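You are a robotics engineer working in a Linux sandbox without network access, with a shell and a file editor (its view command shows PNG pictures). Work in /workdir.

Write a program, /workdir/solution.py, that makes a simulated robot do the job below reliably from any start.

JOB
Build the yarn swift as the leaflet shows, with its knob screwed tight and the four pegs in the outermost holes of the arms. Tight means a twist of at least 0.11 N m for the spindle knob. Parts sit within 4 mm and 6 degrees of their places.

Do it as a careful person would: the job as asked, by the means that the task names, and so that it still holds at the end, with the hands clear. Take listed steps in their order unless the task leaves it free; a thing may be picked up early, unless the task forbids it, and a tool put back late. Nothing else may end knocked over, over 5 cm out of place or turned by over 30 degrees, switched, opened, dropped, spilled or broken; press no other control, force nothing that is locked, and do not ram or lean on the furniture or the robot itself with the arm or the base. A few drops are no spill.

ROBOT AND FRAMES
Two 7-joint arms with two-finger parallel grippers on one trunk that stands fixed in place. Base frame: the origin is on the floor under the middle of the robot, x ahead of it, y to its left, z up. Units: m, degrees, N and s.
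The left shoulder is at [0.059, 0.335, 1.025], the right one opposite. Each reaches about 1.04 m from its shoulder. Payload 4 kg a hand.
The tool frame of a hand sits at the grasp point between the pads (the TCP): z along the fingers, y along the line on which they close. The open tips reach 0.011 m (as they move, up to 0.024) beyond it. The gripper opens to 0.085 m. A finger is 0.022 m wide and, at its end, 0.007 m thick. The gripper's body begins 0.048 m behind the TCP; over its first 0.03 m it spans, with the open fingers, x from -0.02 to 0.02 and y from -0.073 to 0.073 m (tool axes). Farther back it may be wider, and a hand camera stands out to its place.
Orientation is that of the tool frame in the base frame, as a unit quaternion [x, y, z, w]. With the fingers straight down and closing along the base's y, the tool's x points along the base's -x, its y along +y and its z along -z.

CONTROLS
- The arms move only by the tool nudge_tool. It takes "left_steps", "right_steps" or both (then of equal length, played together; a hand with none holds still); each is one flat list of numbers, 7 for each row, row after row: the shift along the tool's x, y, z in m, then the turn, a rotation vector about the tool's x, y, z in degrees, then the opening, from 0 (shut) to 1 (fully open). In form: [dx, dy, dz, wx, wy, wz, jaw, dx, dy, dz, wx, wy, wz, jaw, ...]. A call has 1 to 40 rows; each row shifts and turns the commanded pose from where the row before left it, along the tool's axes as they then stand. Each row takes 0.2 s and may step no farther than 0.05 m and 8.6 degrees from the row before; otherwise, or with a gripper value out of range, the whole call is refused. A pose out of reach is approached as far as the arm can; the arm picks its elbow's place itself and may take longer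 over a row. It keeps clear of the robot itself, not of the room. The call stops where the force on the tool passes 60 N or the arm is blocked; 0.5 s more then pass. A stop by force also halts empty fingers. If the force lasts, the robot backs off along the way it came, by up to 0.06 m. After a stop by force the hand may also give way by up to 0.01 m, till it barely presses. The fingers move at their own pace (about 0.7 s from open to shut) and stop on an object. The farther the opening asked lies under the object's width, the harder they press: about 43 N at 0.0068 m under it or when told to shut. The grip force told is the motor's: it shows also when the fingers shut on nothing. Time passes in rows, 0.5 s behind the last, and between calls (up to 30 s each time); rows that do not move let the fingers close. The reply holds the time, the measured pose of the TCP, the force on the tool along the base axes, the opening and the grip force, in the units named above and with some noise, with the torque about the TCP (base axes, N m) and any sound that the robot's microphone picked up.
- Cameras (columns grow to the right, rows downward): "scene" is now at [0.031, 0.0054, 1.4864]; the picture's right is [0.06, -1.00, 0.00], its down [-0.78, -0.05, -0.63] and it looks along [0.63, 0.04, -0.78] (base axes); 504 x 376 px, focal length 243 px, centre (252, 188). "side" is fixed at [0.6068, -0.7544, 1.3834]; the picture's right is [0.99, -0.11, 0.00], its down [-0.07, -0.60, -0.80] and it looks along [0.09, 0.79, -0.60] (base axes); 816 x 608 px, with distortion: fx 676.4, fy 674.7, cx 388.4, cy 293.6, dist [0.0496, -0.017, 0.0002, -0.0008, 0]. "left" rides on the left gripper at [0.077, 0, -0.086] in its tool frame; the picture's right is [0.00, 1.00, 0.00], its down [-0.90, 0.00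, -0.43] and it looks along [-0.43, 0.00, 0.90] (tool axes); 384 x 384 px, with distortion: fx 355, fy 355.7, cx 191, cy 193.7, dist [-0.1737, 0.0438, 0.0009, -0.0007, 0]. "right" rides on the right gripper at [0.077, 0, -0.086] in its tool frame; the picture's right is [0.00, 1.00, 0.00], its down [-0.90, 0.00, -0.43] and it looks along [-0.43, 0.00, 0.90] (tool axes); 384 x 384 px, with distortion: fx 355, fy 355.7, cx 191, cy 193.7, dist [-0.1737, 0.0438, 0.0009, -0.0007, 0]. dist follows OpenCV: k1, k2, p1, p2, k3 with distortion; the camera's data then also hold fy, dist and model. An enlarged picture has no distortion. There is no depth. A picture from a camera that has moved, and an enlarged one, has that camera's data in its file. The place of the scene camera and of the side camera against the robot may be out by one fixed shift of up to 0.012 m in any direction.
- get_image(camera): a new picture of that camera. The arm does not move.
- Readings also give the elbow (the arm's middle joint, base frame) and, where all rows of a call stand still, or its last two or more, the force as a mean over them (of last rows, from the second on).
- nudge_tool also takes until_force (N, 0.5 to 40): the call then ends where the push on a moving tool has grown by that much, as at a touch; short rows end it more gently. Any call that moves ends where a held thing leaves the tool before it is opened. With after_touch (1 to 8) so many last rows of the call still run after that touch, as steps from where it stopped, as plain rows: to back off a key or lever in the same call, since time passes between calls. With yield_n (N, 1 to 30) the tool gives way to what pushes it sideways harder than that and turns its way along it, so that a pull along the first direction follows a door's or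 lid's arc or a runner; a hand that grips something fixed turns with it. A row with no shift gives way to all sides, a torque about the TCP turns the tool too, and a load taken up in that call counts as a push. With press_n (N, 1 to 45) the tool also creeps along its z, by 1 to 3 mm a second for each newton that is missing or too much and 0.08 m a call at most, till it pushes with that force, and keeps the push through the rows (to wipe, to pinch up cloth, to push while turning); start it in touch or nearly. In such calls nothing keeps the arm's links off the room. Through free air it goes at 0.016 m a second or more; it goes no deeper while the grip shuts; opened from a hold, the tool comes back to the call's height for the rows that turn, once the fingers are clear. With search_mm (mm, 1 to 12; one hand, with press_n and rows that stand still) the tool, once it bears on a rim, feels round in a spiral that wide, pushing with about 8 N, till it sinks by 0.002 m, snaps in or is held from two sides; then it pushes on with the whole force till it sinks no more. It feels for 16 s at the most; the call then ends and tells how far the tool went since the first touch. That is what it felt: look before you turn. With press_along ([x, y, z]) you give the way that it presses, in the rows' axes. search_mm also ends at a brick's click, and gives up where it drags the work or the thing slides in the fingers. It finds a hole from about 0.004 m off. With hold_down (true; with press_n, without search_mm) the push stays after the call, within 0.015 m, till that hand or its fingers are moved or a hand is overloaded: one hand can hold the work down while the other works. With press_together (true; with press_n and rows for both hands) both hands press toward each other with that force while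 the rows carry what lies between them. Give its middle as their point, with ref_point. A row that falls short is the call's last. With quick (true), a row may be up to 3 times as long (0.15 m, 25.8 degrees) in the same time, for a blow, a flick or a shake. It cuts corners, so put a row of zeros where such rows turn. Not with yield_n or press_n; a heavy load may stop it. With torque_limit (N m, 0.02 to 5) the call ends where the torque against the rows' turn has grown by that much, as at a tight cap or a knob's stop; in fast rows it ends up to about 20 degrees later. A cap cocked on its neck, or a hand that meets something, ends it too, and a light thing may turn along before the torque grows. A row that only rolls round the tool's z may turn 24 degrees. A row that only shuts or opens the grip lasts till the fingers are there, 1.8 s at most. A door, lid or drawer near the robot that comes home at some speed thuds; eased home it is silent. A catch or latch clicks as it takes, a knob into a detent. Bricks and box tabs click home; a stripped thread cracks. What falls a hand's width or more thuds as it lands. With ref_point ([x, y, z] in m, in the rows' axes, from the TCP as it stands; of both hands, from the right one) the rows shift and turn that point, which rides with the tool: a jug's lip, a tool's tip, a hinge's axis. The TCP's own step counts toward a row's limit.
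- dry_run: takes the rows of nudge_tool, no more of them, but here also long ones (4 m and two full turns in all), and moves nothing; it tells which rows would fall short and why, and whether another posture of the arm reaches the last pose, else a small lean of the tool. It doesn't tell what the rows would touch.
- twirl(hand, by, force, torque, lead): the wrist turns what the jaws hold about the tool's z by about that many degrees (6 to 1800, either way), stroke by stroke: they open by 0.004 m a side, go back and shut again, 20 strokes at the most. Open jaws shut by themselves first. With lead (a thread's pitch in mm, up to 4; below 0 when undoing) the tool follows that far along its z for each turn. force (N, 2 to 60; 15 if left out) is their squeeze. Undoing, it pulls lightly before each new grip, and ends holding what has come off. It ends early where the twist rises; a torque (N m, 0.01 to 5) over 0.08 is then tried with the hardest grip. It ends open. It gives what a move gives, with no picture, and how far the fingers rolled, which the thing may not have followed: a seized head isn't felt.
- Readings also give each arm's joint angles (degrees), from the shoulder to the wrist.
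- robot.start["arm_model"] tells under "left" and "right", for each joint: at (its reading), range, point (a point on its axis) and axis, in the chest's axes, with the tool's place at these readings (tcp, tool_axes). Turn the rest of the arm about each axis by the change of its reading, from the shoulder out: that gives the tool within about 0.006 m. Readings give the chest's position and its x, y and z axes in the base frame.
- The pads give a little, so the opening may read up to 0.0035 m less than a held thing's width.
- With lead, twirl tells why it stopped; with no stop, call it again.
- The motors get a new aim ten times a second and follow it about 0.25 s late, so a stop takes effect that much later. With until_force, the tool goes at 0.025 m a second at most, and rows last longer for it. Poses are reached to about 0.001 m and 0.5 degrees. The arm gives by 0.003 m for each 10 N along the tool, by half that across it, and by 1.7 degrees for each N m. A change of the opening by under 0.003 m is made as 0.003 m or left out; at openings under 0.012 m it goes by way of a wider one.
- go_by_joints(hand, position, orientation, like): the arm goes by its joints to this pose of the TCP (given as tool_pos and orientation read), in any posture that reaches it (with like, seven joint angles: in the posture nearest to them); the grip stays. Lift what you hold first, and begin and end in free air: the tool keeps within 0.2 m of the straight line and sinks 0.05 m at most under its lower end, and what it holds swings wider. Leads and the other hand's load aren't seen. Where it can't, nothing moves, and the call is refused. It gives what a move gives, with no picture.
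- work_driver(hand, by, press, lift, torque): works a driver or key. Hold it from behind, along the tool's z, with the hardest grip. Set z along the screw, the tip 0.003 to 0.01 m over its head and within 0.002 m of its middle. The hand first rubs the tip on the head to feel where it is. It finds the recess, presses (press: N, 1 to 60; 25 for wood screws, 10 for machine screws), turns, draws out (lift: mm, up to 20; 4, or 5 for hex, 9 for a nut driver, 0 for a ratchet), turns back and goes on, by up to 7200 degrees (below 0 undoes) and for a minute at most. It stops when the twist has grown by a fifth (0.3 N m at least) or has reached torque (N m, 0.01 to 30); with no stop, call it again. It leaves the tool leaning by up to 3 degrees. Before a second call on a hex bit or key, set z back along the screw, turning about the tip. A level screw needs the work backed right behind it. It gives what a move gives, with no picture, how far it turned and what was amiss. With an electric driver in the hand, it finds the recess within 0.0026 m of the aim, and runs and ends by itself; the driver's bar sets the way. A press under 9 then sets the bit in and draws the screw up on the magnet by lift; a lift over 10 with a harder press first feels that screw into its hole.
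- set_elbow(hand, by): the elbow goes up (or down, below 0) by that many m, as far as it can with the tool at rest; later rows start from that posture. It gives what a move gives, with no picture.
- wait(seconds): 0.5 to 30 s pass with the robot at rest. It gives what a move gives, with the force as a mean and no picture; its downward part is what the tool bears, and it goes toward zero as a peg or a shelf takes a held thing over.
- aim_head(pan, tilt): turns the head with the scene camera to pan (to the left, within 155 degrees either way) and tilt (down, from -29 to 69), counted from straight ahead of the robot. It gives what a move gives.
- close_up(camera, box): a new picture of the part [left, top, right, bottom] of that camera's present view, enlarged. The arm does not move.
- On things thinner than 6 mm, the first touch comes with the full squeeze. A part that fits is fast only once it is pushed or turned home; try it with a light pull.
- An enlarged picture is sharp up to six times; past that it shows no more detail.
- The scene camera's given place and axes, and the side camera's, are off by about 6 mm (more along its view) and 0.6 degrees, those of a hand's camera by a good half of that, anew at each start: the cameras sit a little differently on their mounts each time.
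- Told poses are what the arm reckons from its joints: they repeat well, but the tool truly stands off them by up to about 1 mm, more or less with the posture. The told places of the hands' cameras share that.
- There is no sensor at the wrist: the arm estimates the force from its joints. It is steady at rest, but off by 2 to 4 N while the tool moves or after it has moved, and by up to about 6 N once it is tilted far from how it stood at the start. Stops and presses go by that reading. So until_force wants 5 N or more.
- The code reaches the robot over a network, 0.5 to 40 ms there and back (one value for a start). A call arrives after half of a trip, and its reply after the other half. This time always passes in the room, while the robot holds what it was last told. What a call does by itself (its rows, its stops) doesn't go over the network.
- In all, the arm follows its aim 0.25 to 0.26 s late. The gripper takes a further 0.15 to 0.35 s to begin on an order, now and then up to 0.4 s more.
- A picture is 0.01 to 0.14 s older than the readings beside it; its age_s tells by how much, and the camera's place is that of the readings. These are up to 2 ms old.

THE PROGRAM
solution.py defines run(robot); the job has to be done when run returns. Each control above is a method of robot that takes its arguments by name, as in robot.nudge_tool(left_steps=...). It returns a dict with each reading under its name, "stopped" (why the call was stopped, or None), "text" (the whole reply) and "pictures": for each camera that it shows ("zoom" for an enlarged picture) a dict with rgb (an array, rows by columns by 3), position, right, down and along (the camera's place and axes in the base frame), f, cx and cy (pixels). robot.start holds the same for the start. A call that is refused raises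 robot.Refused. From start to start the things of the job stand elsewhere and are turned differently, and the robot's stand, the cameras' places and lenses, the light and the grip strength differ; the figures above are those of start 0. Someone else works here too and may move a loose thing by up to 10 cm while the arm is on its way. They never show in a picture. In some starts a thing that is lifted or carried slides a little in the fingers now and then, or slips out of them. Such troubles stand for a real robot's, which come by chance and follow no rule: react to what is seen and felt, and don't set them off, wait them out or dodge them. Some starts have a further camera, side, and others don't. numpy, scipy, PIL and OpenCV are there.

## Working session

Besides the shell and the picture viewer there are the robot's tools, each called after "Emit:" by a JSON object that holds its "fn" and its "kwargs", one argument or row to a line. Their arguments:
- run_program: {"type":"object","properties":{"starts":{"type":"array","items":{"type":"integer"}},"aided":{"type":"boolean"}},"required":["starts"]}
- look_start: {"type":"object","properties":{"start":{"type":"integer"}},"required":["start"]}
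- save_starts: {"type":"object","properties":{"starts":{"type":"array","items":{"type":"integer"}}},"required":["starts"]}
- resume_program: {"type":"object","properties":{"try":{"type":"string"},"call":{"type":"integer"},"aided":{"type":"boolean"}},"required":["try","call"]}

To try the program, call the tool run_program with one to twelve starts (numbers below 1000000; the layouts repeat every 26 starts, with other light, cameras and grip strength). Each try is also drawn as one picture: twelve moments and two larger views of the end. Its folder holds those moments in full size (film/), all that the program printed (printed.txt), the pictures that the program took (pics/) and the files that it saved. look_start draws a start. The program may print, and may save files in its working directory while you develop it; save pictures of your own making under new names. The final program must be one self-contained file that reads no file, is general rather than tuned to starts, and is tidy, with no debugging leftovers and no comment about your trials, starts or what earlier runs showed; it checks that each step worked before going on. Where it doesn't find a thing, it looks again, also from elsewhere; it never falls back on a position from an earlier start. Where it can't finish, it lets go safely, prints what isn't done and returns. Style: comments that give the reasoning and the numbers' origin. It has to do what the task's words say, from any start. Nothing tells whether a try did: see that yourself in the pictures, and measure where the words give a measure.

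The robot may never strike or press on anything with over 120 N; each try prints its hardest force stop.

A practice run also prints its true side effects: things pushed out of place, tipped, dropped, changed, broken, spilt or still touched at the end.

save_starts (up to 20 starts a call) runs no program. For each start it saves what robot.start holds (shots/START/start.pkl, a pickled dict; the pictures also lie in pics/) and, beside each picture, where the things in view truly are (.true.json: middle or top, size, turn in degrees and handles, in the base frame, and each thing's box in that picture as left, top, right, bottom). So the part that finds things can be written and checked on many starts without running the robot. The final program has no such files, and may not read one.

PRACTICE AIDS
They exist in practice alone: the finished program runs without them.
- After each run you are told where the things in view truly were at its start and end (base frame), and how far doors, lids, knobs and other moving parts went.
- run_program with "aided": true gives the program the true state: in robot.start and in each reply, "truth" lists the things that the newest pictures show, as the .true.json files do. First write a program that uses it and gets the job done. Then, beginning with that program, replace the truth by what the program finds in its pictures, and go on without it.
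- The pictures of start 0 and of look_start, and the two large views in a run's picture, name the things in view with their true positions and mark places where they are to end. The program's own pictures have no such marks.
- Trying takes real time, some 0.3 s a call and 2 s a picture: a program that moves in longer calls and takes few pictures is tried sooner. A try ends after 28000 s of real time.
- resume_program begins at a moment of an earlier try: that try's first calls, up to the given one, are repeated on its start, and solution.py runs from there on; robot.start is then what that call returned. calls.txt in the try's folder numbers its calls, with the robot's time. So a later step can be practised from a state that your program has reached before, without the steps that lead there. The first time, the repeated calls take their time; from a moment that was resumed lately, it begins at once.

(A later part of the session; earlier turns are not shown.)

```bash
cd /workdir && wc -l src/*.py dev/dbg.py && cat src/a_parts.py
```

```text
  327 src/a_parts.py
  274 src/b_vision.py
  163 src/c_hand.py
  548 src/d_job.py
   75 dev/dbg.py
 1387 total
"""Builds the yarn swift in the order of its leaflet.

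Spindle foot, cross foot, spacer, washer, arm with its notch up, arm with its notch down, washer,
knob, four pegs. Every part goes through the same round: find it by its colour from above, fit a
model of its edges to closer pictures, grip it where the hand has room, measure how it lies in the
fingers, and measure its place on the swift with the same camera, so that the camera's errors
cancel. Lengths are in metres and angles in degrees.
"""
import itertools

import cv2
import numpy as np
from scipy.spatial import cKDTree
from scipy.spatial.transform import Rotation

X, Y, Z = np.eye(3)
TABLE = 0.74    # height at which the search for parts begins; each part's own is then measured
BOARD = 0.006    # thickness of the two boards that the parts are laid out on


class Trouble(Exception):
    """A step did not work out; it may be tried again."""


# ---------------------------------------------------------------------------------- geometry

def turn(vector):
    return Rotation.from_rotvec(vector, degrees=True).as_matrix()


def turn_vector(matrix):
    return Rotation.from_matrix(matrix).as_rotvec(degrees=True)


def norm(vectors):
    return np.linalg.norm(vectors, axis=-1)


def unit(vectors):
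    return vectors / (norm(vectors)[..., None] + 1e-12)


def wrap(angle, period):
    return (angle + period / 2) % period - period / 2


def bearing(vector):
    return np.degrees(np.arctan2(vector[1], vector[0]))


def heading(angle):
    return turn(angle * Z) @ X


def between(a, b):
    """The shortest turn that takes direction a to direction b."""
    axis = np.cross(a, b)
    return turn(unit(axis) * np.degrees(np.arctan2(norm(axis), a @ b)))


def tool_axes(azimuth, lean):
    """Fingers down, the camera's side facing azimuth, the fingertips leaning that way by lean."""
    return turn(azimuth * Z) @ turn(-lean * Y) @ np.diag([1.0, -1.0, -1.0])


class Pose:
    """A place p and axes R (as columns)."""

    def __init__(self, p, R=np.eye(3)):
        self.p, self.R = np.array(p, float), R

    def __mul__(self, other):
        return Pose(self.outer(other.p), self.R @ other.R)

    def inverse(self):
        return Pose(-self.p @ self.R, self.R.T)

    def outer(self, points):
        return np.asarray(points) @ self.R.T + self.p

    def inner(self, points):
        return (np.asarray(points) - self.p) @ self.R

    def shifted(self, by):
        return Pose(self.p + by, self.R)

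    def turned(self, matrix, about):
        return Pose(about + matrix @ (self.p - about), matrix @ self.R)


def blend(a, b, share):
    """The pose part of the way from a to b."""
    return Pose(a.p + share * (b.p - a.p), a.R @ turn(share * turn_vector(a.R.T @ b.R)))


def lattice(low, high, pitch):
    axes = [np.linspace(a, b, int(np.ceil((b - a) / pitch)) + 1) for a, b in zip(low, high)]
    return np.stack(np.meshgrid(*axes, indexing='ij'), -1).reshape(-1, len(axes))


# ------------------------------------------------------------------------------ edge models
# An edge sample is a row: point (3), tangent (3), whether it shows (0 or 1), and which side is
# the brighter one (+1 or -1, or 0 where that depends on the background).

def line(a, b, count, shows=True, side=0):
    a, b = np.array(a, float), np.array(b, float)
    points = a + (np.arange(count)[:, None] + 0.5) / count * (b - a)
    return np.column_stack([points, np.tile([*unit(b - a), shows, side], (count, 1))])


def spokes(count):
    angles = (np.arange(count) + 0.5) * 2 * np.pi / count
    return np.column_stack([np.cos(angles), np.sin(angles), np.zeros(count)])


def circle(centre, radius, count, shows=True):
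    out = spokes(count)
    return np.column_stack([centre + radius * out, np.cross(Z, out), np.ones(count) * shows,
                            np.zeros(count)])


def rim(eye, height, up, radius, fillet, count):
    """The rim at the upper (up = 1) or lower end of a cylinder round the z axis.

    A sharp rim shows unless both of its faces look away. A rounded one shows only as an outline,
    which lies one fillet radius off the fillet's centre line, square to the line of sight.
    """
    out = spokes(count)
    edges = circle((height - up * fillet) * Z, radius - fillet, count)
    sight = eye - edges[:, :3]
    cap, wall = up * sight[:, 2] > 0, (sight * out).sum(1) > fillet
    edges[:, 6] = cap != wall if fillet else cap | wall
    across = unit(np.cross(edges[:, 3:6], sight))
    edges[:, :3] += fillet * across * np.sign(across @ (up * Z) + (across * out).sum(1))[:, None]
    return edges


def bore(eye, x, low, high, radius, count):
    """Both mouths of a hole along z; the far one as far as it shows through the near one."""
    near, far = (high, low) if eye[2] > low else (low, high)
    mouth, back = circle([x, 0, near], radius, count), circle([x, 0, far], radius, count)
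    through = back[:, :3] + (eye - back[:, :3]) * (near - far) / (eye[2] - far)
    back[:, 6] = norm(through[:, :2] - [x, 0]) < radius
    mouth[:, 6] = not low < eye[2] < high
    return np.vstack([mouth, back])


def flanks(eye, low, high, radius, count):
    """The two straight outlines of a cylinder round the z axis."""
    distance = max(norm(eye[:2]), radius)
    half = np.degrees(np.arccos(radius / distance))
    feet = [radius * heading(bearing(eye) + s * half) for s in (1, -1)]
    return np.vstack([line(f + low * Z, f + high * Z, count, half > 20) for f in feet])


def placed(edges, pose):
    return np.column_stack([pose.outer(edges[:, :3]), edges[:, 3:6] @ pose.R.T, edges[:, 6:]])


# ------------------------------------------------------------------------------------ parts
# The sizes are those of the kit, measured in close pictures and by the gripper's opening.

class Bar:
    """A wooden bar: x along it, z toward the open side of the half lap in its middle."""
    HOLE = 0.0048
    tenon = 0.0

    def __init__(self, name, colour, length, width, height, holes=()):
        self.name, self.colour, self.holes = name, colour, holes
        self.length, self.width, self.height = length, width, height
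        self.half = np.array([length, width, height]) / 2
        self.body = lattice(-self.half, self.half, 0.006)

    def edges(self, eye):
        a, b, c = self.half
        up = 1 if eye[2] > 0 else -1
        edges = []
        for s in (1, -1):
            # Where a side face is in sight, the outline is that face's far edge.
            level = -up if s * eye[1] > b else up
            for end in (1, -1):
                edges.append(line([end * (b + 0.002), s * b, level * c],
                                  [end * (a - 0.002), s * b, level * c], int(a / 0.005)))
            middle = min(level * c, 0)
            edges.append(line([0.003 - b, s * b, middle], [b - 0.003, s * b, middle], 6))
            level = -up if s * eye[0] > a else up
            edges.append(line([s * a, 0.003 - b, level * c], [s * a, b - 0.003, level * c], 10))
            # The lap's shoulder, or the seam behind it: both are darker toward the middle.
            lap = s * (b + 0.0005)
            edges.append(line([lap, 0.003 - b, up * c], [lap, b - 0.003, up * c], 10 + 4 * up,
                              side=-s * up))
        for x in self.holes:
            edges.append(bore(eye, x, -c, c if x else 0, self.HOLE, 16 if x else 32))
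        return np.vstack(edges)


class Round:
    """A turned part: z along its axis, upward as it is built in."""

    def __init__(self, name, colour, width, height, bore=0.0, fillet=0.0, tenon=0.0):
        self.name, self.colour, self.width, self.height = name, colour, width, height
        self.bore, self.fillet, self.tenon = bore, fillet, tenon
        self.half = np.array([width, width, height]) / 2
        levels = lattice([-height / 2], [height / 2], 0.006) * Z
        self.body = (levels[:, None] + np.vstack([spokes(20), spokes(8) / 2]) * width / 2
                     ).reshape(-1, 3)

    def edges(self, eye):
        radius, _, c = self.half
        edges = [rim(eye, c, 1, radius, self.fillet, 48), rim(eye, -c, -1, radius, 0, 48),
                 flanks(eye, -c, c - self.fillet, radius, int(self.height / 0.004))]
        if self.bore:    # its mouths are chamfered by 0.6 mm
            edges += [bore(eye, 0, 0.0006 - c, c - 0.0006, self.bore, 20),
                      circle(np.sign(eye[2]) * c * Z, self.bore + 0.0006, 20, abs(eye[2]) > c)]
        return np.vstack(edges)


class Tip:
    """The spindle's end: a flat of 6.2 mm, chamfered out to the 8 mm thread."""

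    @staticmethod
    def edges(eye):
        return np.vstack([circle(0 * Z, 0.0031, 32), rim(eye, -0.002, 1, 0.004, 0.0002, 32)])


FOOT = Bar('spindle foot', 'dark wood', 0.26, 0.036, 0.024)
CROSS = Bar('cross foot', 'dark wood', 0.26, 0.036, 0.024, holes=(0,))
ARM = Bar('arm', 'light wood', 0.34, 0.030, 0.018,
          holes=(0, 0.095, -0.095, 0.125, -0.125, 0.155, -0.155))
RACK = Bar('peg rack', 'light wood', 0.21, 0.030, 0.017)
SPACER = Round('spacer', 'dark wood', 0.034, 0.030, bore=0.0046)
WASHER = Round('washer', 'white', 0.032, 0.006, bore=0.0046)
KNOB = Round('knob', 'black', 0.030, 0.022, fillet=0.004)
PEG = Round('peg', 'purple', 0.016, 0.074, fillet=0.0036, tenon=0.016)
SPINDLE = 0.086    # the spindle's tip over the middle of its foot
KIT = {FOOT: 1, CROSS: 1, ARM: 2, SPACER: 1, WASHER: 2, KNOB: 1, PEG: 4}
FOOT.body = np.vstack([FOOT.body, lattice([-0.003, -0.003, 0], [0.003, 0.003, SPINDLE], 0.006)])


class Part:
    """A part as last seen. Its trust is the share of its edges that the picture bore out."""

    def __init__(self, kind, pose, trust=1.0):
        self.kind, self.pose, self.trust = kind, pose, trust

    @property
    def points(self):
        return self.pose.outer(self.kind.body)

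    @property
    def yaw(self):
        return bearing(self.pose.R[:, 0])

    @property
    def flipped(self):
        return isinstance(self.kind, Bar) and self.pose.R[2, 2] < 0

    @property
    def tilt(self):
        return np.degrees(np.arccos(min(abs(self.pose.R[2, 2]), 1)))

    def levelled(self):
        """The same, with a tilt taken out that is within the error of measuring it."""
        axis = self.pose.R[:, 2]
        level = self.pose.turned(between(axis, np.sign(axis[2]) * Z), self.pose.p)
        return Part(self.kind, level, self.trust) if self.tilt < 6 else self


# ---------------------------------------------------------------------------------- gripper

CAMERA = Pose([0.077, 0, -0.086], turn(-25.5 * Y) @ turn(90 * Z))    # as stated, in the tool frame
WIDEST = 0.085


def reach(opening):
    """How far the fingertips stand out beyond the TCP. They swing on links of 57 mm."""
    return 0.024 - 0.0572 + np.sqrt(0.0572 ** 2 - (opening / 2 - 0.006) ** 2)


def finger_boxes(opening):
    """Pad, its backing and the links of both fingers, as (low corner, high corner)."""
    w, e = opening / 2, reach(opening)
    one = np.array([[[-0.011, w, e - 0.0375], [0.011, w + 0.007, e]],
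                    [[-0.011, w + 0.004, e - 0.0375], [0.011, w + 0.014, e - 0.009]],
                    [[-0.02, w, e - 0.075], [0.02, w + 0.031, e - 0.036]]])
    return np.vstack([one, np.sort(one * [1, -1, 1], axis=1)])


# The gripper's body, the wrist with the box on its back, and the camera.
BODY_BOXES = np.array([[[-0.02, -0.073, -0.078], [0.02, 0.073, -0.048]],
                       [[-0.04, -0.066, -0.10], [0.04, 0.066, -0.07]],
                       [[-0.065, -0.05, -0.30], [0.06, 0.05, -0.10]],
                       [[0.05, -0.024, -0.125], [0.10, 0.024, -0.075]]])


def gripper_boxes(*openings):
    return np.vstack([*map(finger_boxes, openings), BODY_BOXES])


def lowest(tool, boxes):
    """The height of the lowest corner of boxes that ride on the tool."""
    return tool.p[2] + (boxes * tool.R[2]).min(1).sum(1).min()


def clearance(frame, boxes, points):
    """How near boxes that ride on a frame come to the points."""
    q = frame.inner(points)
    q = q[norm(q - q.clip(boxes.min((0, 1)), boxes.max((0, 1)))) < 0.03]
    return norm(q - q.clip(boxes[:, :1], boxes[:, 1:])).min(initial=0.03)


def pad_edges(opening):
    """What the hand's own camera sees of the pads: the grey side of each, and its far outline."""
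    e = reach(opening)
    root, tip = e - 0.0375, e - 0.0037    # the rounded corners hide the last 3.7 mm
    edges = []
    for s in (1, -1):
        face, inner, outer = s * (opening / 2 + np.array([0, 0.00155, 0.0066]))
        a, b = inner + s * 0.0008, outer - s * 0.0008
        edges += [line([0.011, inner, e - 0.007], [0.011, inner, root + 0.002], 20, side=s),
                  line([0.011, outer, e - 0.02], [0.011, outer, root + 0.004], 10, side=-s),
                  line([0.011, a, tip], [0.011, b, tip], 12),
                  line([0.011, a, root], [0.011, b, root], 8, side=s),
                  line([-0.011, face, e - 0.007], [-0.011, face, root + 0.001], 20, side=-s),
                  line([-0.011, face + s * 0.0005, root], [-0.011, face + s * 0.003, root], 8,
                       side=-s)]
    return np.vstack(edges)
```

```bash
cd /workdir && cat src/b_vision.py
```

```text
# ----------------------------------------------------------------------------------- vision

# Colours as (log G, log R/G, log B/G) less those of the table top in the same picture, which
# takes out exposure and colour cast. They are medians over many pictures; second entries are the
# same surface in shade. Brightness scatters four to five times as much as hue.
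COLOURS = [('table', (0, 0, 0)), ('table', (-0.45, 0, 0)),
           ('floor', (-0.45, 0.11, 0.03)),
           ('light wood', (-0.25, 0.17, -0.23)), ('light wood', (-0.55, 0.2, -0.28)),
           ('dark wood', (-1.0, 0.27, -0.14)), ('dark wood', (-1.45, 0.22, -0.08)),
           ('white', (0.15, -0.07, 0.13)), ('white', (-0.15, -0.07, 0.13)),
           ('purple', (-0.85, 0.39, 0.7)), ('purple', (-1.4, 0.33, 0.6)),
           ('board', (-0.85, -0.13, 0.21)),
           ('black', (-1.4, -0.07, 0.19))]
COLOUR_SCATTER = np.array([0.22, 0.045, 0.06])
# Nearer than this is the robot's own base; farther, out of reach, the leaflet with its pictures.
NEAREST, FARTHEST = 0.49, 0.88


class View:
    """An undistorted picture from a hand's camera, with that camera's place."""

    def __init__(self, picture, tool, mount, opening, held=None):
        self.rgb = picture['rgb'].astype(np.float32)
        self.focal = picture['f']
        self.centre = np.array([picture['cx'], picture['cy']]) - 0.5
        self.size = np.array(self.rgb.shape[1::-1])
        self.tool, self.camera, self.opening, self.held = tool, tool * mount, opening, held
        self.labels = None

    def project(self, points):
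        q = self.camera.inner(points)
        return self.focal * q[..., :2] / np.maximum(q[..., 2:], 1e-3) + self.centre

    def framed(self, points, margin=3):
        pixels = self.project(points)
        return ((pixels > margin) & (pixels < self.size - 1 - margin)).all(-1)

    def shows(self, part):
        return np.mean(self.framed(part.points) & ~self.hidden(part.points)) > 0.9

    def overlaps(self, part, other):
        """Whether the middle of part lies on other in this picture."""
        return norm(self.project(other.points) - self.project(part.pose.p)).min() < 6

    def hidden(self, points, by_held=True):
        """Which points lie behind the fingers, or behind what they hold."""
        blocks = [(self.tool, low - 0.0005, high + 0.0005)
                  for low, high in finger_boxes(self.opening)]
        if self.held and by_held:
            half = self.held.kind.half + 0.001
            blocks.append((self.tool * self.held.pose, -half, half))
        result = np.zeros(len(points), bool)
        for frame, low, high in blocks:
            eye = frame.inner(self.camera.p)
            sight = frame.inner(points) - eye + 1e-9
            a, b = (low - eye) / sight, (high - eye) / sight
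            enters, leaves = np.minimum(a, b).max(1), np.maximum(a, b).min(1)
            result |= (enters < np.minimum(leaves, 1)) & (leaves > 0)
        return result

    def mask(self, colour):
        """The pixels that show the given colour; for None, those not covered by the fingers."""
        if self.labels is None:
            grid = np.indices(self.rgb.shape[:2]).reshape(2, -1).T[:, ::-1]
            rays = np.column_stack([(grid - self.centre) / self.focal, np.ones(len(grid))])
            free = ~self.hidden(self.camera.outer(rays)).reshape(self.rgb.shape[:2])
            self.free = cv2.erode(free.astype(np.uint8), np.ones((5, 5))) > 0
            red, green, blue = np.log(cv2.GaussianBlur(self.rgb, (0, 0), 0.7) + 4).transpose(2, 0, 1)
            tone = np.dstack([green, red - green, blue - green])
            # From above, the table makes up most of the brighter half of a picture.
            tone -= np.median(tone[self.free & (green > np.median(green[self.free]))], 0)
            self.labels = np.argmin([norm((tone - c) / COLOUR_SCATTER) for _, c in COLOURS], 0)
        wanted = np.array([colour in (name, None) for name, _ in COLOURS])
        return (wanted[self.labels] & self.free).astype(np.float32)

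    def coloured(self, part):
        """The share of a part's place in this picture that has the part's colour."""
        points = part.points[self.framed(part.points) & ~self.hidden(part.points)]
        column, row = np.rint(self.project(points)).astype(int).T
        return self.mask(part.kind.colour)[row, column].sum() / max(len(points), 1)

    def from_above(self, image, plane, pitch, shape):
        """Resamples an image of this view onto a grid that starts at the origin of plane."""
        local = self.camera.inverse() * plane
        lens = np.array([[self.focal, 0, self.centre[0]], [0, self.focal, self.centre[1]], Z])
        warp = lens @ np.column_stack([local.R[:, :2] * pitch, local.p])
        return cv2.warpPerspective(image, warp, shape, flags=cv2.INTER_LINEAR | cv2.WARP_INVERSE_MAP)

    def across(self, edges, span):
        """Edge strength along each sample's normal, in half pixels from -span to span."""
        pixels = self.project(edges[:, :3])
        along = unit(self.project(edges[:, :3] + 1e-4 * edges[:, 3:6]) - pixels)
        normal = along[:, ::-1] * [1, -1]
        steps = np.arange(-span - 1, span + 1.1, 0.5)
        profile = 0
        for aside in (-1.5, 0, 1.5):
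            q = np.float32((pixels + aside * along)[:, None] + steps[:, None] * normal[:, None])
            profile += cv2.remap(self.rgb, q[..., 0], q[..., 1], cv2.INTER_CUBIC,
                                 borderMode=cv2.BORDER_REPLICATE) / 3
        change = profile[:, 4:] - profile[:, :-4]
        level = (profile[:, 4:] + profile[:, :-4]).mean(2) / 2
        side = edges[:, 7:]
        strength = np.where(side == 0, norm(change) / np.sqrt(3), change.mean(2) * side).clip(0)
        return pixels, normal, strength, strength / (level + 20)


def fit(views, model, scatter, usable):
    """Fits a model's edges to pictures.

    model(x, view) gives the edge samples for the parameters x, which are expected within about
    scatter of zero; usable(points, view) tells which samples are in sight. Returns x and the
    support: the share of samples that end on a clear edge.
    """
    scatter = np.array(scatter, float)
    random = np.random.default_rng(0)
    u = np.zeros(len(scatter))    # x in units of scatter
    for search in (1.0, 0.25, 0, 0):
        samples, slopes, slack = [], [], []
        for view in views:
            edges = model(u * scatter, view)
            keep = (edges[:, 6] > 0) & view.framed(edges[:, :3]) & usable(edges[:, :3], view)
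            if keep.any():
                pixels, normal, *_ = view.across(edges[keep], 0)
                moved = [view.project(model(u * scatter + step, view)[keep, :3]) - pixels
                         for step in 0.01 * np.diag(scatter)]
                slopes.append(100 * (np.array(moved) * normal).sum(2).T)
                samples.append((view, edges[keep]))
                # Rims are polygons and corners a little rounded: 0.25 mm of slack, or a pixel.
                slack.append(np.maximum(1, 0.00025 * view.focal / norm(edges[keep, :3] - view.camera.p)))
        if sum(map(len, slack)) < 16:
            return u * scatter, 0.0
        slopes, slack = np.vstack(slopes), np.concatenate(slack)
        sway = np.percentile(norm(slopes), 80)
        span = int(np.clip(3 * search * sway, 3 * slack.max() + 1, 80))
        strength, contrast = map(np.vstack, zip(*[v.across(e, span)[2:] for v, e in samples]))
        step = best_step(contrast, slopes, u, search, sway, random) if search else 0 * u
        offsets, clear = nearest_edges(strength, contrast, slopes @ step, slack)
        for _ in range(6):    # least squares in which stray edges lose their weight
            weight = clear * (2 / slack / (1 + (1.5 * (offsets - slopes @ step) / slack) ** 2)) ** 2
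            step = np.linalg.solve(slopes.T * weight @ slopes + np.eye(len(u)),
                                   slopes.T @ (weight * offsets) - u)
        u = u + step
    return u * scatter, np.mean((abs(offsets - slopes @ step) < slack) & (clear > 0.25))


def best_step(contrast, slopes, u, search, sway, random):
    """A random search, from coarse to fine, for the step that puts most samples on edges."""
    count, width = contrast.shape
    best = np.zeros((1, len(u)))
    for spread in search * 1.3 * 0.45 ** np.arange(5):
        score = cv2.GaussianBlur(np.float32(contrast.clip(0, 0.25)), (0, 1),
                                 max(1.5, 0.3 * spread * sway))
        score = np.pad(score / (score.max() + 1e-6), ((0, 0), (1, 1)))
        tries = best[random.integers(len(best), size=1200)]
        tries = np.vstack([best, tries + spread * random.standard_normal(tries.shape)])
        columns = np.rint(2 * tries @ slopes.T + (width + 1) / 2).astype(int).clip(0, width + 1)
        merit = score[np.arange(count), columns].mean(1) - 0.004 * ((u + tries) ** 2).sum(1)
        best = tries[np.argsort(-merit)[:20]]
    return best[0]


def nearest_edges(strength, contrast, expected, slack):
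    """For each sample, where the strong edge next to its expected offset lies, and how clear."""
    rows, last = np.arange(len(strength)), strength.shape[1] - 1
    offsets = (np.arange(last + 1) - last / 2) / 2
    peaks = np.zeros_like(strength)
    peaks[:, 1:-1] = strength[:, 1:-1] * (strength[:, 1:-1] >= np.maximum(strength[:, :-2], strength[:, 2:]))
    near = np.exp(-0.5 * ((offsets - expected[:, None]) / (1.5 * slack[:, None])) ** 2)
    at = (peaks * near).argmax(1).clip(1, last - 1)
    a, b, c = (strength[rows, at + i] for i in (-1, 0, 1))
    fraction = ((c - a) / np.maximum(2 * b - a - c, 1e-6)).clip(-1, 1) / 4
    return offsets[at] + fraction, (contrast[rows, at] / 0.15).clip(0, 1) ** 2


def fit_part(views, part, shift, tilt, frame=np.eye(3), pivot=None, held=False):
    """A part's pose made exact. It may have been out by shift along the axes of frame, and by tilt
    round them at the pivot. A held part's pose is in the tool frame."""
    def pose(x):
        about = part.pose.p if pivot is None else pivot
        return part.pose.turned(turn(frame @ x[3:]), about).shifted(frame @ x[:3])

    def model(x, view):
        place = view.tool * pose(x) if held else pose(x)
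        return placed(part.kind.edges(place.inner(view.camera.p)), place)

    scatter = np.concatenate([np.ones(3) * shift, np.ones(3) * tilt])
    x, support = fit(views, model, scatter, lambda points, view: ~view.hidden(points, not held))
    return Part(part.kind, pose(x), support)


def refit(views, part, shift=0.003):
    """Fits a part that is at rest. Bars lie flat; a spacer or knob that doesn't fit upright may be
    leaning on the edge of a board."""
    if isinstance(part.kind, Bar):
        return fit_part(views, part, shift, [0.01, 0.01, 1.5])
    best = fit_part(views, part, shift, [2, 2, 0.01])
    if best.trust < 0.75 and part.kind in (SPACER, KNOB):
        for way in spokes(6):
            other = fit_part(views, Part(part.kind, Pose(part.pose.p, turn(14 * way))), shift,
                             [5, 5, 0.01])
            best = other if other.trust > best.trust + 0.05 else best
    return best


def fit_mount(views):
    """Where the camera truly sits on the hand, from how the finger pads look to it.

    It may be some 3 mm and 0.3 degrees off its stated place, and each opening 0.2 mm off its reading.
    """
    def mount(x):
        return Pose(CAMERA.p + x[:3], turn(x[3:6]) @ CAMERA.R)

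    def model(x, view):
        pads = pad_edges(view.opening + x[6 + views.index(view)])
        return placed(pads, view.camera * mount(x).inverse())

    x, support = fit(views, model, [0.003] * 3 + [0.3] * 3 + [0.0002] * len(views),
                     lambda points, view: True)
    return mount(x), support


def patches(view, colour, heights, length, width, yaws):
    """Centres and yaws of footprints of one size that have this colour at all the heights."""
    pitch = min(0.003, width / 8)
    count = int(0.66 / pitch)
    inner = (round(length / pitch) | 1, round(width / pitch) | 1)
    outer = (inner[0] + 6, inner[1] + 6)
    share = np.prod(inner) / np.prod(outer)
    image = np.dstack([view.mask(colour), view.mask(None)])
    found = []
    for yaw in yaws:
        plane = Pose(view.camera.p * (X + Y), turn(yaw * Z)) * Pose(-pitch * count / 2 * (X + Y))
        plan = np.min([view.from_above(image, plane.shifted(h * Z), pitch, (count, count))
                       for h in heights], 0)
        inside, whole = cv2.blur(plan, inner), cv2.blur(plan, outer)
        around = (whole[..., 0] - share * inside[..., 0]) / (1 - share)
        # Filled with the colour and with little of it around; what is out of sight counts half.
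        score = (inside[..., 0] + (1 - inside[..., 1]) / 2 - around) * (inside[..., 1] > 0.6)
        rows, columns = np.nonzero((score > 0.5) & (score >= cv2.dilate(score, np.ones((7, 7)))))
        found += [(score[r, c], plane.outer([c * pitch, r * pitch, 0]), yaw)
                  for r, c in zip(rows, columns)]
    kept = []
    for _, centre, yaw in sorted(found, key=lambda f: -f[0]):
        room = np.array([length, width]) * 0.75
        if not any((abs(Pose(c, turn(y * Z)).inner(centre)[:2]) < room).all() for c, y in kept):
            kept.append((centre, yaw))
    return kept


def find_bars(view, choices, enlarge):
    """The bars that a view from high above shows. Which of the choices (kind, roll) each one is
    shows only in an enlarged picture of its lap."""
    model = choices[0][0]
    found = []
    for centre, yaw in patches(view, model.colour, (TABLE + 0.008, TABLE + model.height),
                               model.length, model.width, range(0, 180, 3)):
        guess = Pose(centre + (TABLE + 0.004 + model.height / 2) * Z, turn(yaw * Z))
        lap = enlarge(guess.outer([[-0.04, 0, 0], [0.04, 0, 0]]))
        fits = [refit([view, lap], Part(kind, guess * Pose(0 * Z, turn(roll * X))), 0.004)
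                for kind, roll in choices]
        found.append(max(fits, key=lambda bar: refit([lap], bar, 0.001).trust))
    return found


def find_rounds(view, kind):
    """The turned parts of one kind that a view from high above shows."""
    # Pegs stand in their rack, washers lie on posts, the others on a board or on the table.
    bottom = TABLE + (0.022 if kind is PEG else 0.014 if kind is WASHER else 0.003)
    side = 0.85 * kind.width    # a square of about the circle's area
    spots = patches(view, kind.colour, (bottom + 0.003, bottom + kind.height - 0.003), side, side, [0])
    return [refit([view], Part(kind, Pose(centre + (bottom + kind.height / 2) * Z)))
            for centre, _ in spots if NEAREST < centre[0] < FARTHEST]
```

```bash
cd /workdir && cat src/c_hand.py
```

```text
# ------------------------------------------------------------------------------------ hands

class Hand:
    """One arm: its readings, its aim, its camera and what it holds.

    The arm rounds its aim to whole millimetres and half degrees, and rows to 0.1 mm and 0.1
    degrees. So the aim is kept track of here, row by row, and moves end on the millimetre grid.
    """

    def __init__(self, robot, name):
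        self.robot, self.name = robot, name
        self.side = 1 if name == 'left' else -1
        chest = Pose(robot.start['chest position'], np.transpose(robot.start['chest axes']))
        model = robot.start['arm_model'][name]
        shoulder, elbow, wrist = np.array(model['point'])[[1, 3, 5]]
        self.shoulder = chest.outer(shoulder)
        self.span = norm(elbow - shoulder) + norm(wrist - elbow)
        self.wrist = -norm(model['tcp'] - wrist) * Z
        self.home = Pose([0.58, self.side * 0.4, TABLE + 0.29], tool_axes(0, 25))
        self.lens = robot.start['pictures'][name]
        self.mount, self.held, self.jaw = CAMERA, None, 1.0
        self.exact = False    # whether the aim is known exactly; a stop blurs it by about 0.1 degrees
        self.read(robot.start)

    def read(self, reply):
        """Takes in a reply. After a stop the arm's aim is the pose that it has reached."""
        def reading(key):
            return np.array(reply[f'{self.name}_{key}'])

        self.pose = Pose(reading('tool_pos'), Rotation.from_quat(reading('orientation')).as_matrix())
        self.opening, self.joints = float(reading('opening')), reading('joint angles')
        self.stopped = reply.get('stopped')
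        self.aim = self.pose
        if self.held and self.opening < self.held.kind.width - 0.004:
            self.held = None
            raise Trouble('it slipped out of the fingers')

    def swing(self, goal, like):
        """Goes to a pose by the joints, which also sets the aim exactly."""
        goal = Pose(goal.p.round(3), goal.R)
        self.read(self.robot.go_by_joints(hand=self.name, position=goal.p.tolist(),
                                          orientation=Rotation.from_matrix(goal.R).as_quat().tolist(),
                                          like=[float(angle) for angle in like]))
        if self.stopped:
            raise Trouble(self.stopped)
        self.aim, self.exact = goal, True

    def rows(self, way, step, most_turn):
        """The rows that lead through some poses, each with the aim after it."""
        rows, aim = [], self.aim
        for goal in way:
            begin, goal = aim, Pose(goal.p.round(3), goal.R)
            angle = norm(turn_vector(begin.R.T @ goal.R))
            count = int(max(norm(goal.p - begin.p) / step, angle / most_turn)) + 1
            for i in range(count):
                change = aim.inverse() * blend(begin, goal, (i + 1) / count)
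                shift, roll = change.p.round(4), turn_vector(change.R).round(1)
                aim = aim * Pose(shift, turn(roll))
                rows.append(([*shift, *roll, self.jaw], aim))
        return rows

    def steps(self, rows):
        return {f'{self.name}_steps': [float(value) for row, _ in rows for value in row]}

    def move(self, *way, step=0.035, **options):
        """Goes through some poses and comes to rest. With options, tells whether nothing stopped it."""
        rows = self.rows([*way, way[-1], way[-1]], step, 7)
        for first in range(0, len(rows), 40):
            batch = rows[first:first + 40]
            self.exact, exact = False, self.exact
            self.read(self.robot.nudge_tool(**self.steps(batch), **options))
            if self.stopped and options:
                return False
            if self.stopped or norm(self.pose.p - batch[-1][1].p) > 0.008:
                raise Trouble(self.stopped or f'the {self.name} hand fell short of its aim')
            self.aim, self.exact = batch[-1][1], exact
        return True

    def feel(self, goal, step=0.004):
        """Moves till it is there or touches something. The force reading is out by up to 4 N."""
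        return self.move(goal, step=step, until_force=6)

    def search(self):
        """Feels round under a light push till what is held sinks, and follows it till it bears again."""
        self.exact = False
        self.read(self.robot.nudge_tool(**self.steps([([0] * 7, self.aim)] * 2), press_n=4, search_mm=2,
                                        press_along=(-Z @ self.pose.R).tolist()))

    def rise(self, by):
        self.move(self.aim.shifted(by * Z), step=0.02)

    def grip(self, opening):
        self.jaw = min(opening / WIDEST, 1.0)
        aim = self.aim
        self.read(self.robot.nudge_tool(**self.steps([([0] * 6 + [self.jaw], aim)])))
        if self.stopped:
            self.exact = False
        else:
            self.aim = aim

    def release(self):
        width, self.held = self.held.kind.width, None
        self.grip(width + 0.016)

    def twirl(self, **options):
        self.held, self.exact = None, False
        self.read(self.robot.twirl(hand=self.name, **options))
        self.jaw = min(self.opening / WIDEST, 1.0)

    def strain(self, tool):
        """How awkward a pose is: 0 when easy, infinite when it or the air just over it is out of reach."""
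        stretch = norm(tool.outer(self.wrist) + 0.04 * Z - self.shoulder) / self.span
        azimuth = abs(bearing(np.cross(Z, tool.R[:, 1])))
        if stretch > 0.98 or azimuth > 100:
            return np.inf
        return 30 * max(stretch - 0.9, 0) + azimuth / 90

    def can_reach(self, *way):
        reply = self.robot.dry_run(**self.steps(self.rows(way, 1.0, 120)))
        return 'every row is in reach' in reply['text']

    def picture(self, box):
        picture = self.robot.close_up(camera=self.name, box=[int(v) for v in box])['pictures']['zoom']
        return View(picture, self.pose, self.mount, self.opening, self.held)

    def look(self, points=None, margin=0.012):
        """A view of everything, or enlarged round some points. Past six times it gains nothing."""
        full = len(self.lens['rgb'])
        if points is None:
            return self.picture([0, 0, full, full])
        q = (self.pose * self.mount).inner(points).reshape(-1, 3)
        flat = (q[:, :2] / q[:, 2:].clip(0.01)).clip(-0.7, 0.7)
        pixels = self.lens['f'] * flat * (1 + self.lens['dist'][0] * norm(flat)[:, None] ** 2)
        pixels = (pixels + [self.lens['cx'], self.lens['cy']]).clip(0, full)
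        size = np.ptp(pixels, axis=0).max() + 2 * margin * self.lens['f'] / q[:, 2].mean()
        size = int(np.clip(size, full / 6, full))
        left, top = ((pixels.min(0) + pixels.max(0) - size) / 2).clip(0, full - size).astype(int)
        return self.picture([left, top, left + size, top + size])

    def calibrate(self):
        """Finds the camera's true place on the hand from the pads at two openings."""
        self.mount, views = CAMERA, []
        for opening in (0.05, 0.02):
            self.grip(opening)
            views.append(self.picture(np.array([1, 2, 5, 6]) * len(self.lens['rgb']) / 6))
        self.grip(WIDEST)
        self.mount, support = fit_mount(views)
        return support > 0.7

    def check_hold(self, *earlier):
        """Measures how the held part lies in the fingers. The pads leave it free only to slide
        between them and to turn about the line on which they close. Returns the view."""
        view = self.look(self.pose.outer(self.held.points), 0.008)
        pitch = 1.5 if self.held.kind is WASHER else 4    # a washer's pitch hardly shows from above
        for views, slack in (([view, *earlier], 1), ([view], 1), ([view], 3)):
            held = fit_part(views, self.held, np.array([2, 0.3, 2]) * slack / 1000,
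                            [0.3, pitch * slack, 0.3], pivot=0 * Z, held=True)
            if held.trust > 0.6:
                self.held = held
                return view
        raise Trouble('it does not lie in the fingers as it should')
```

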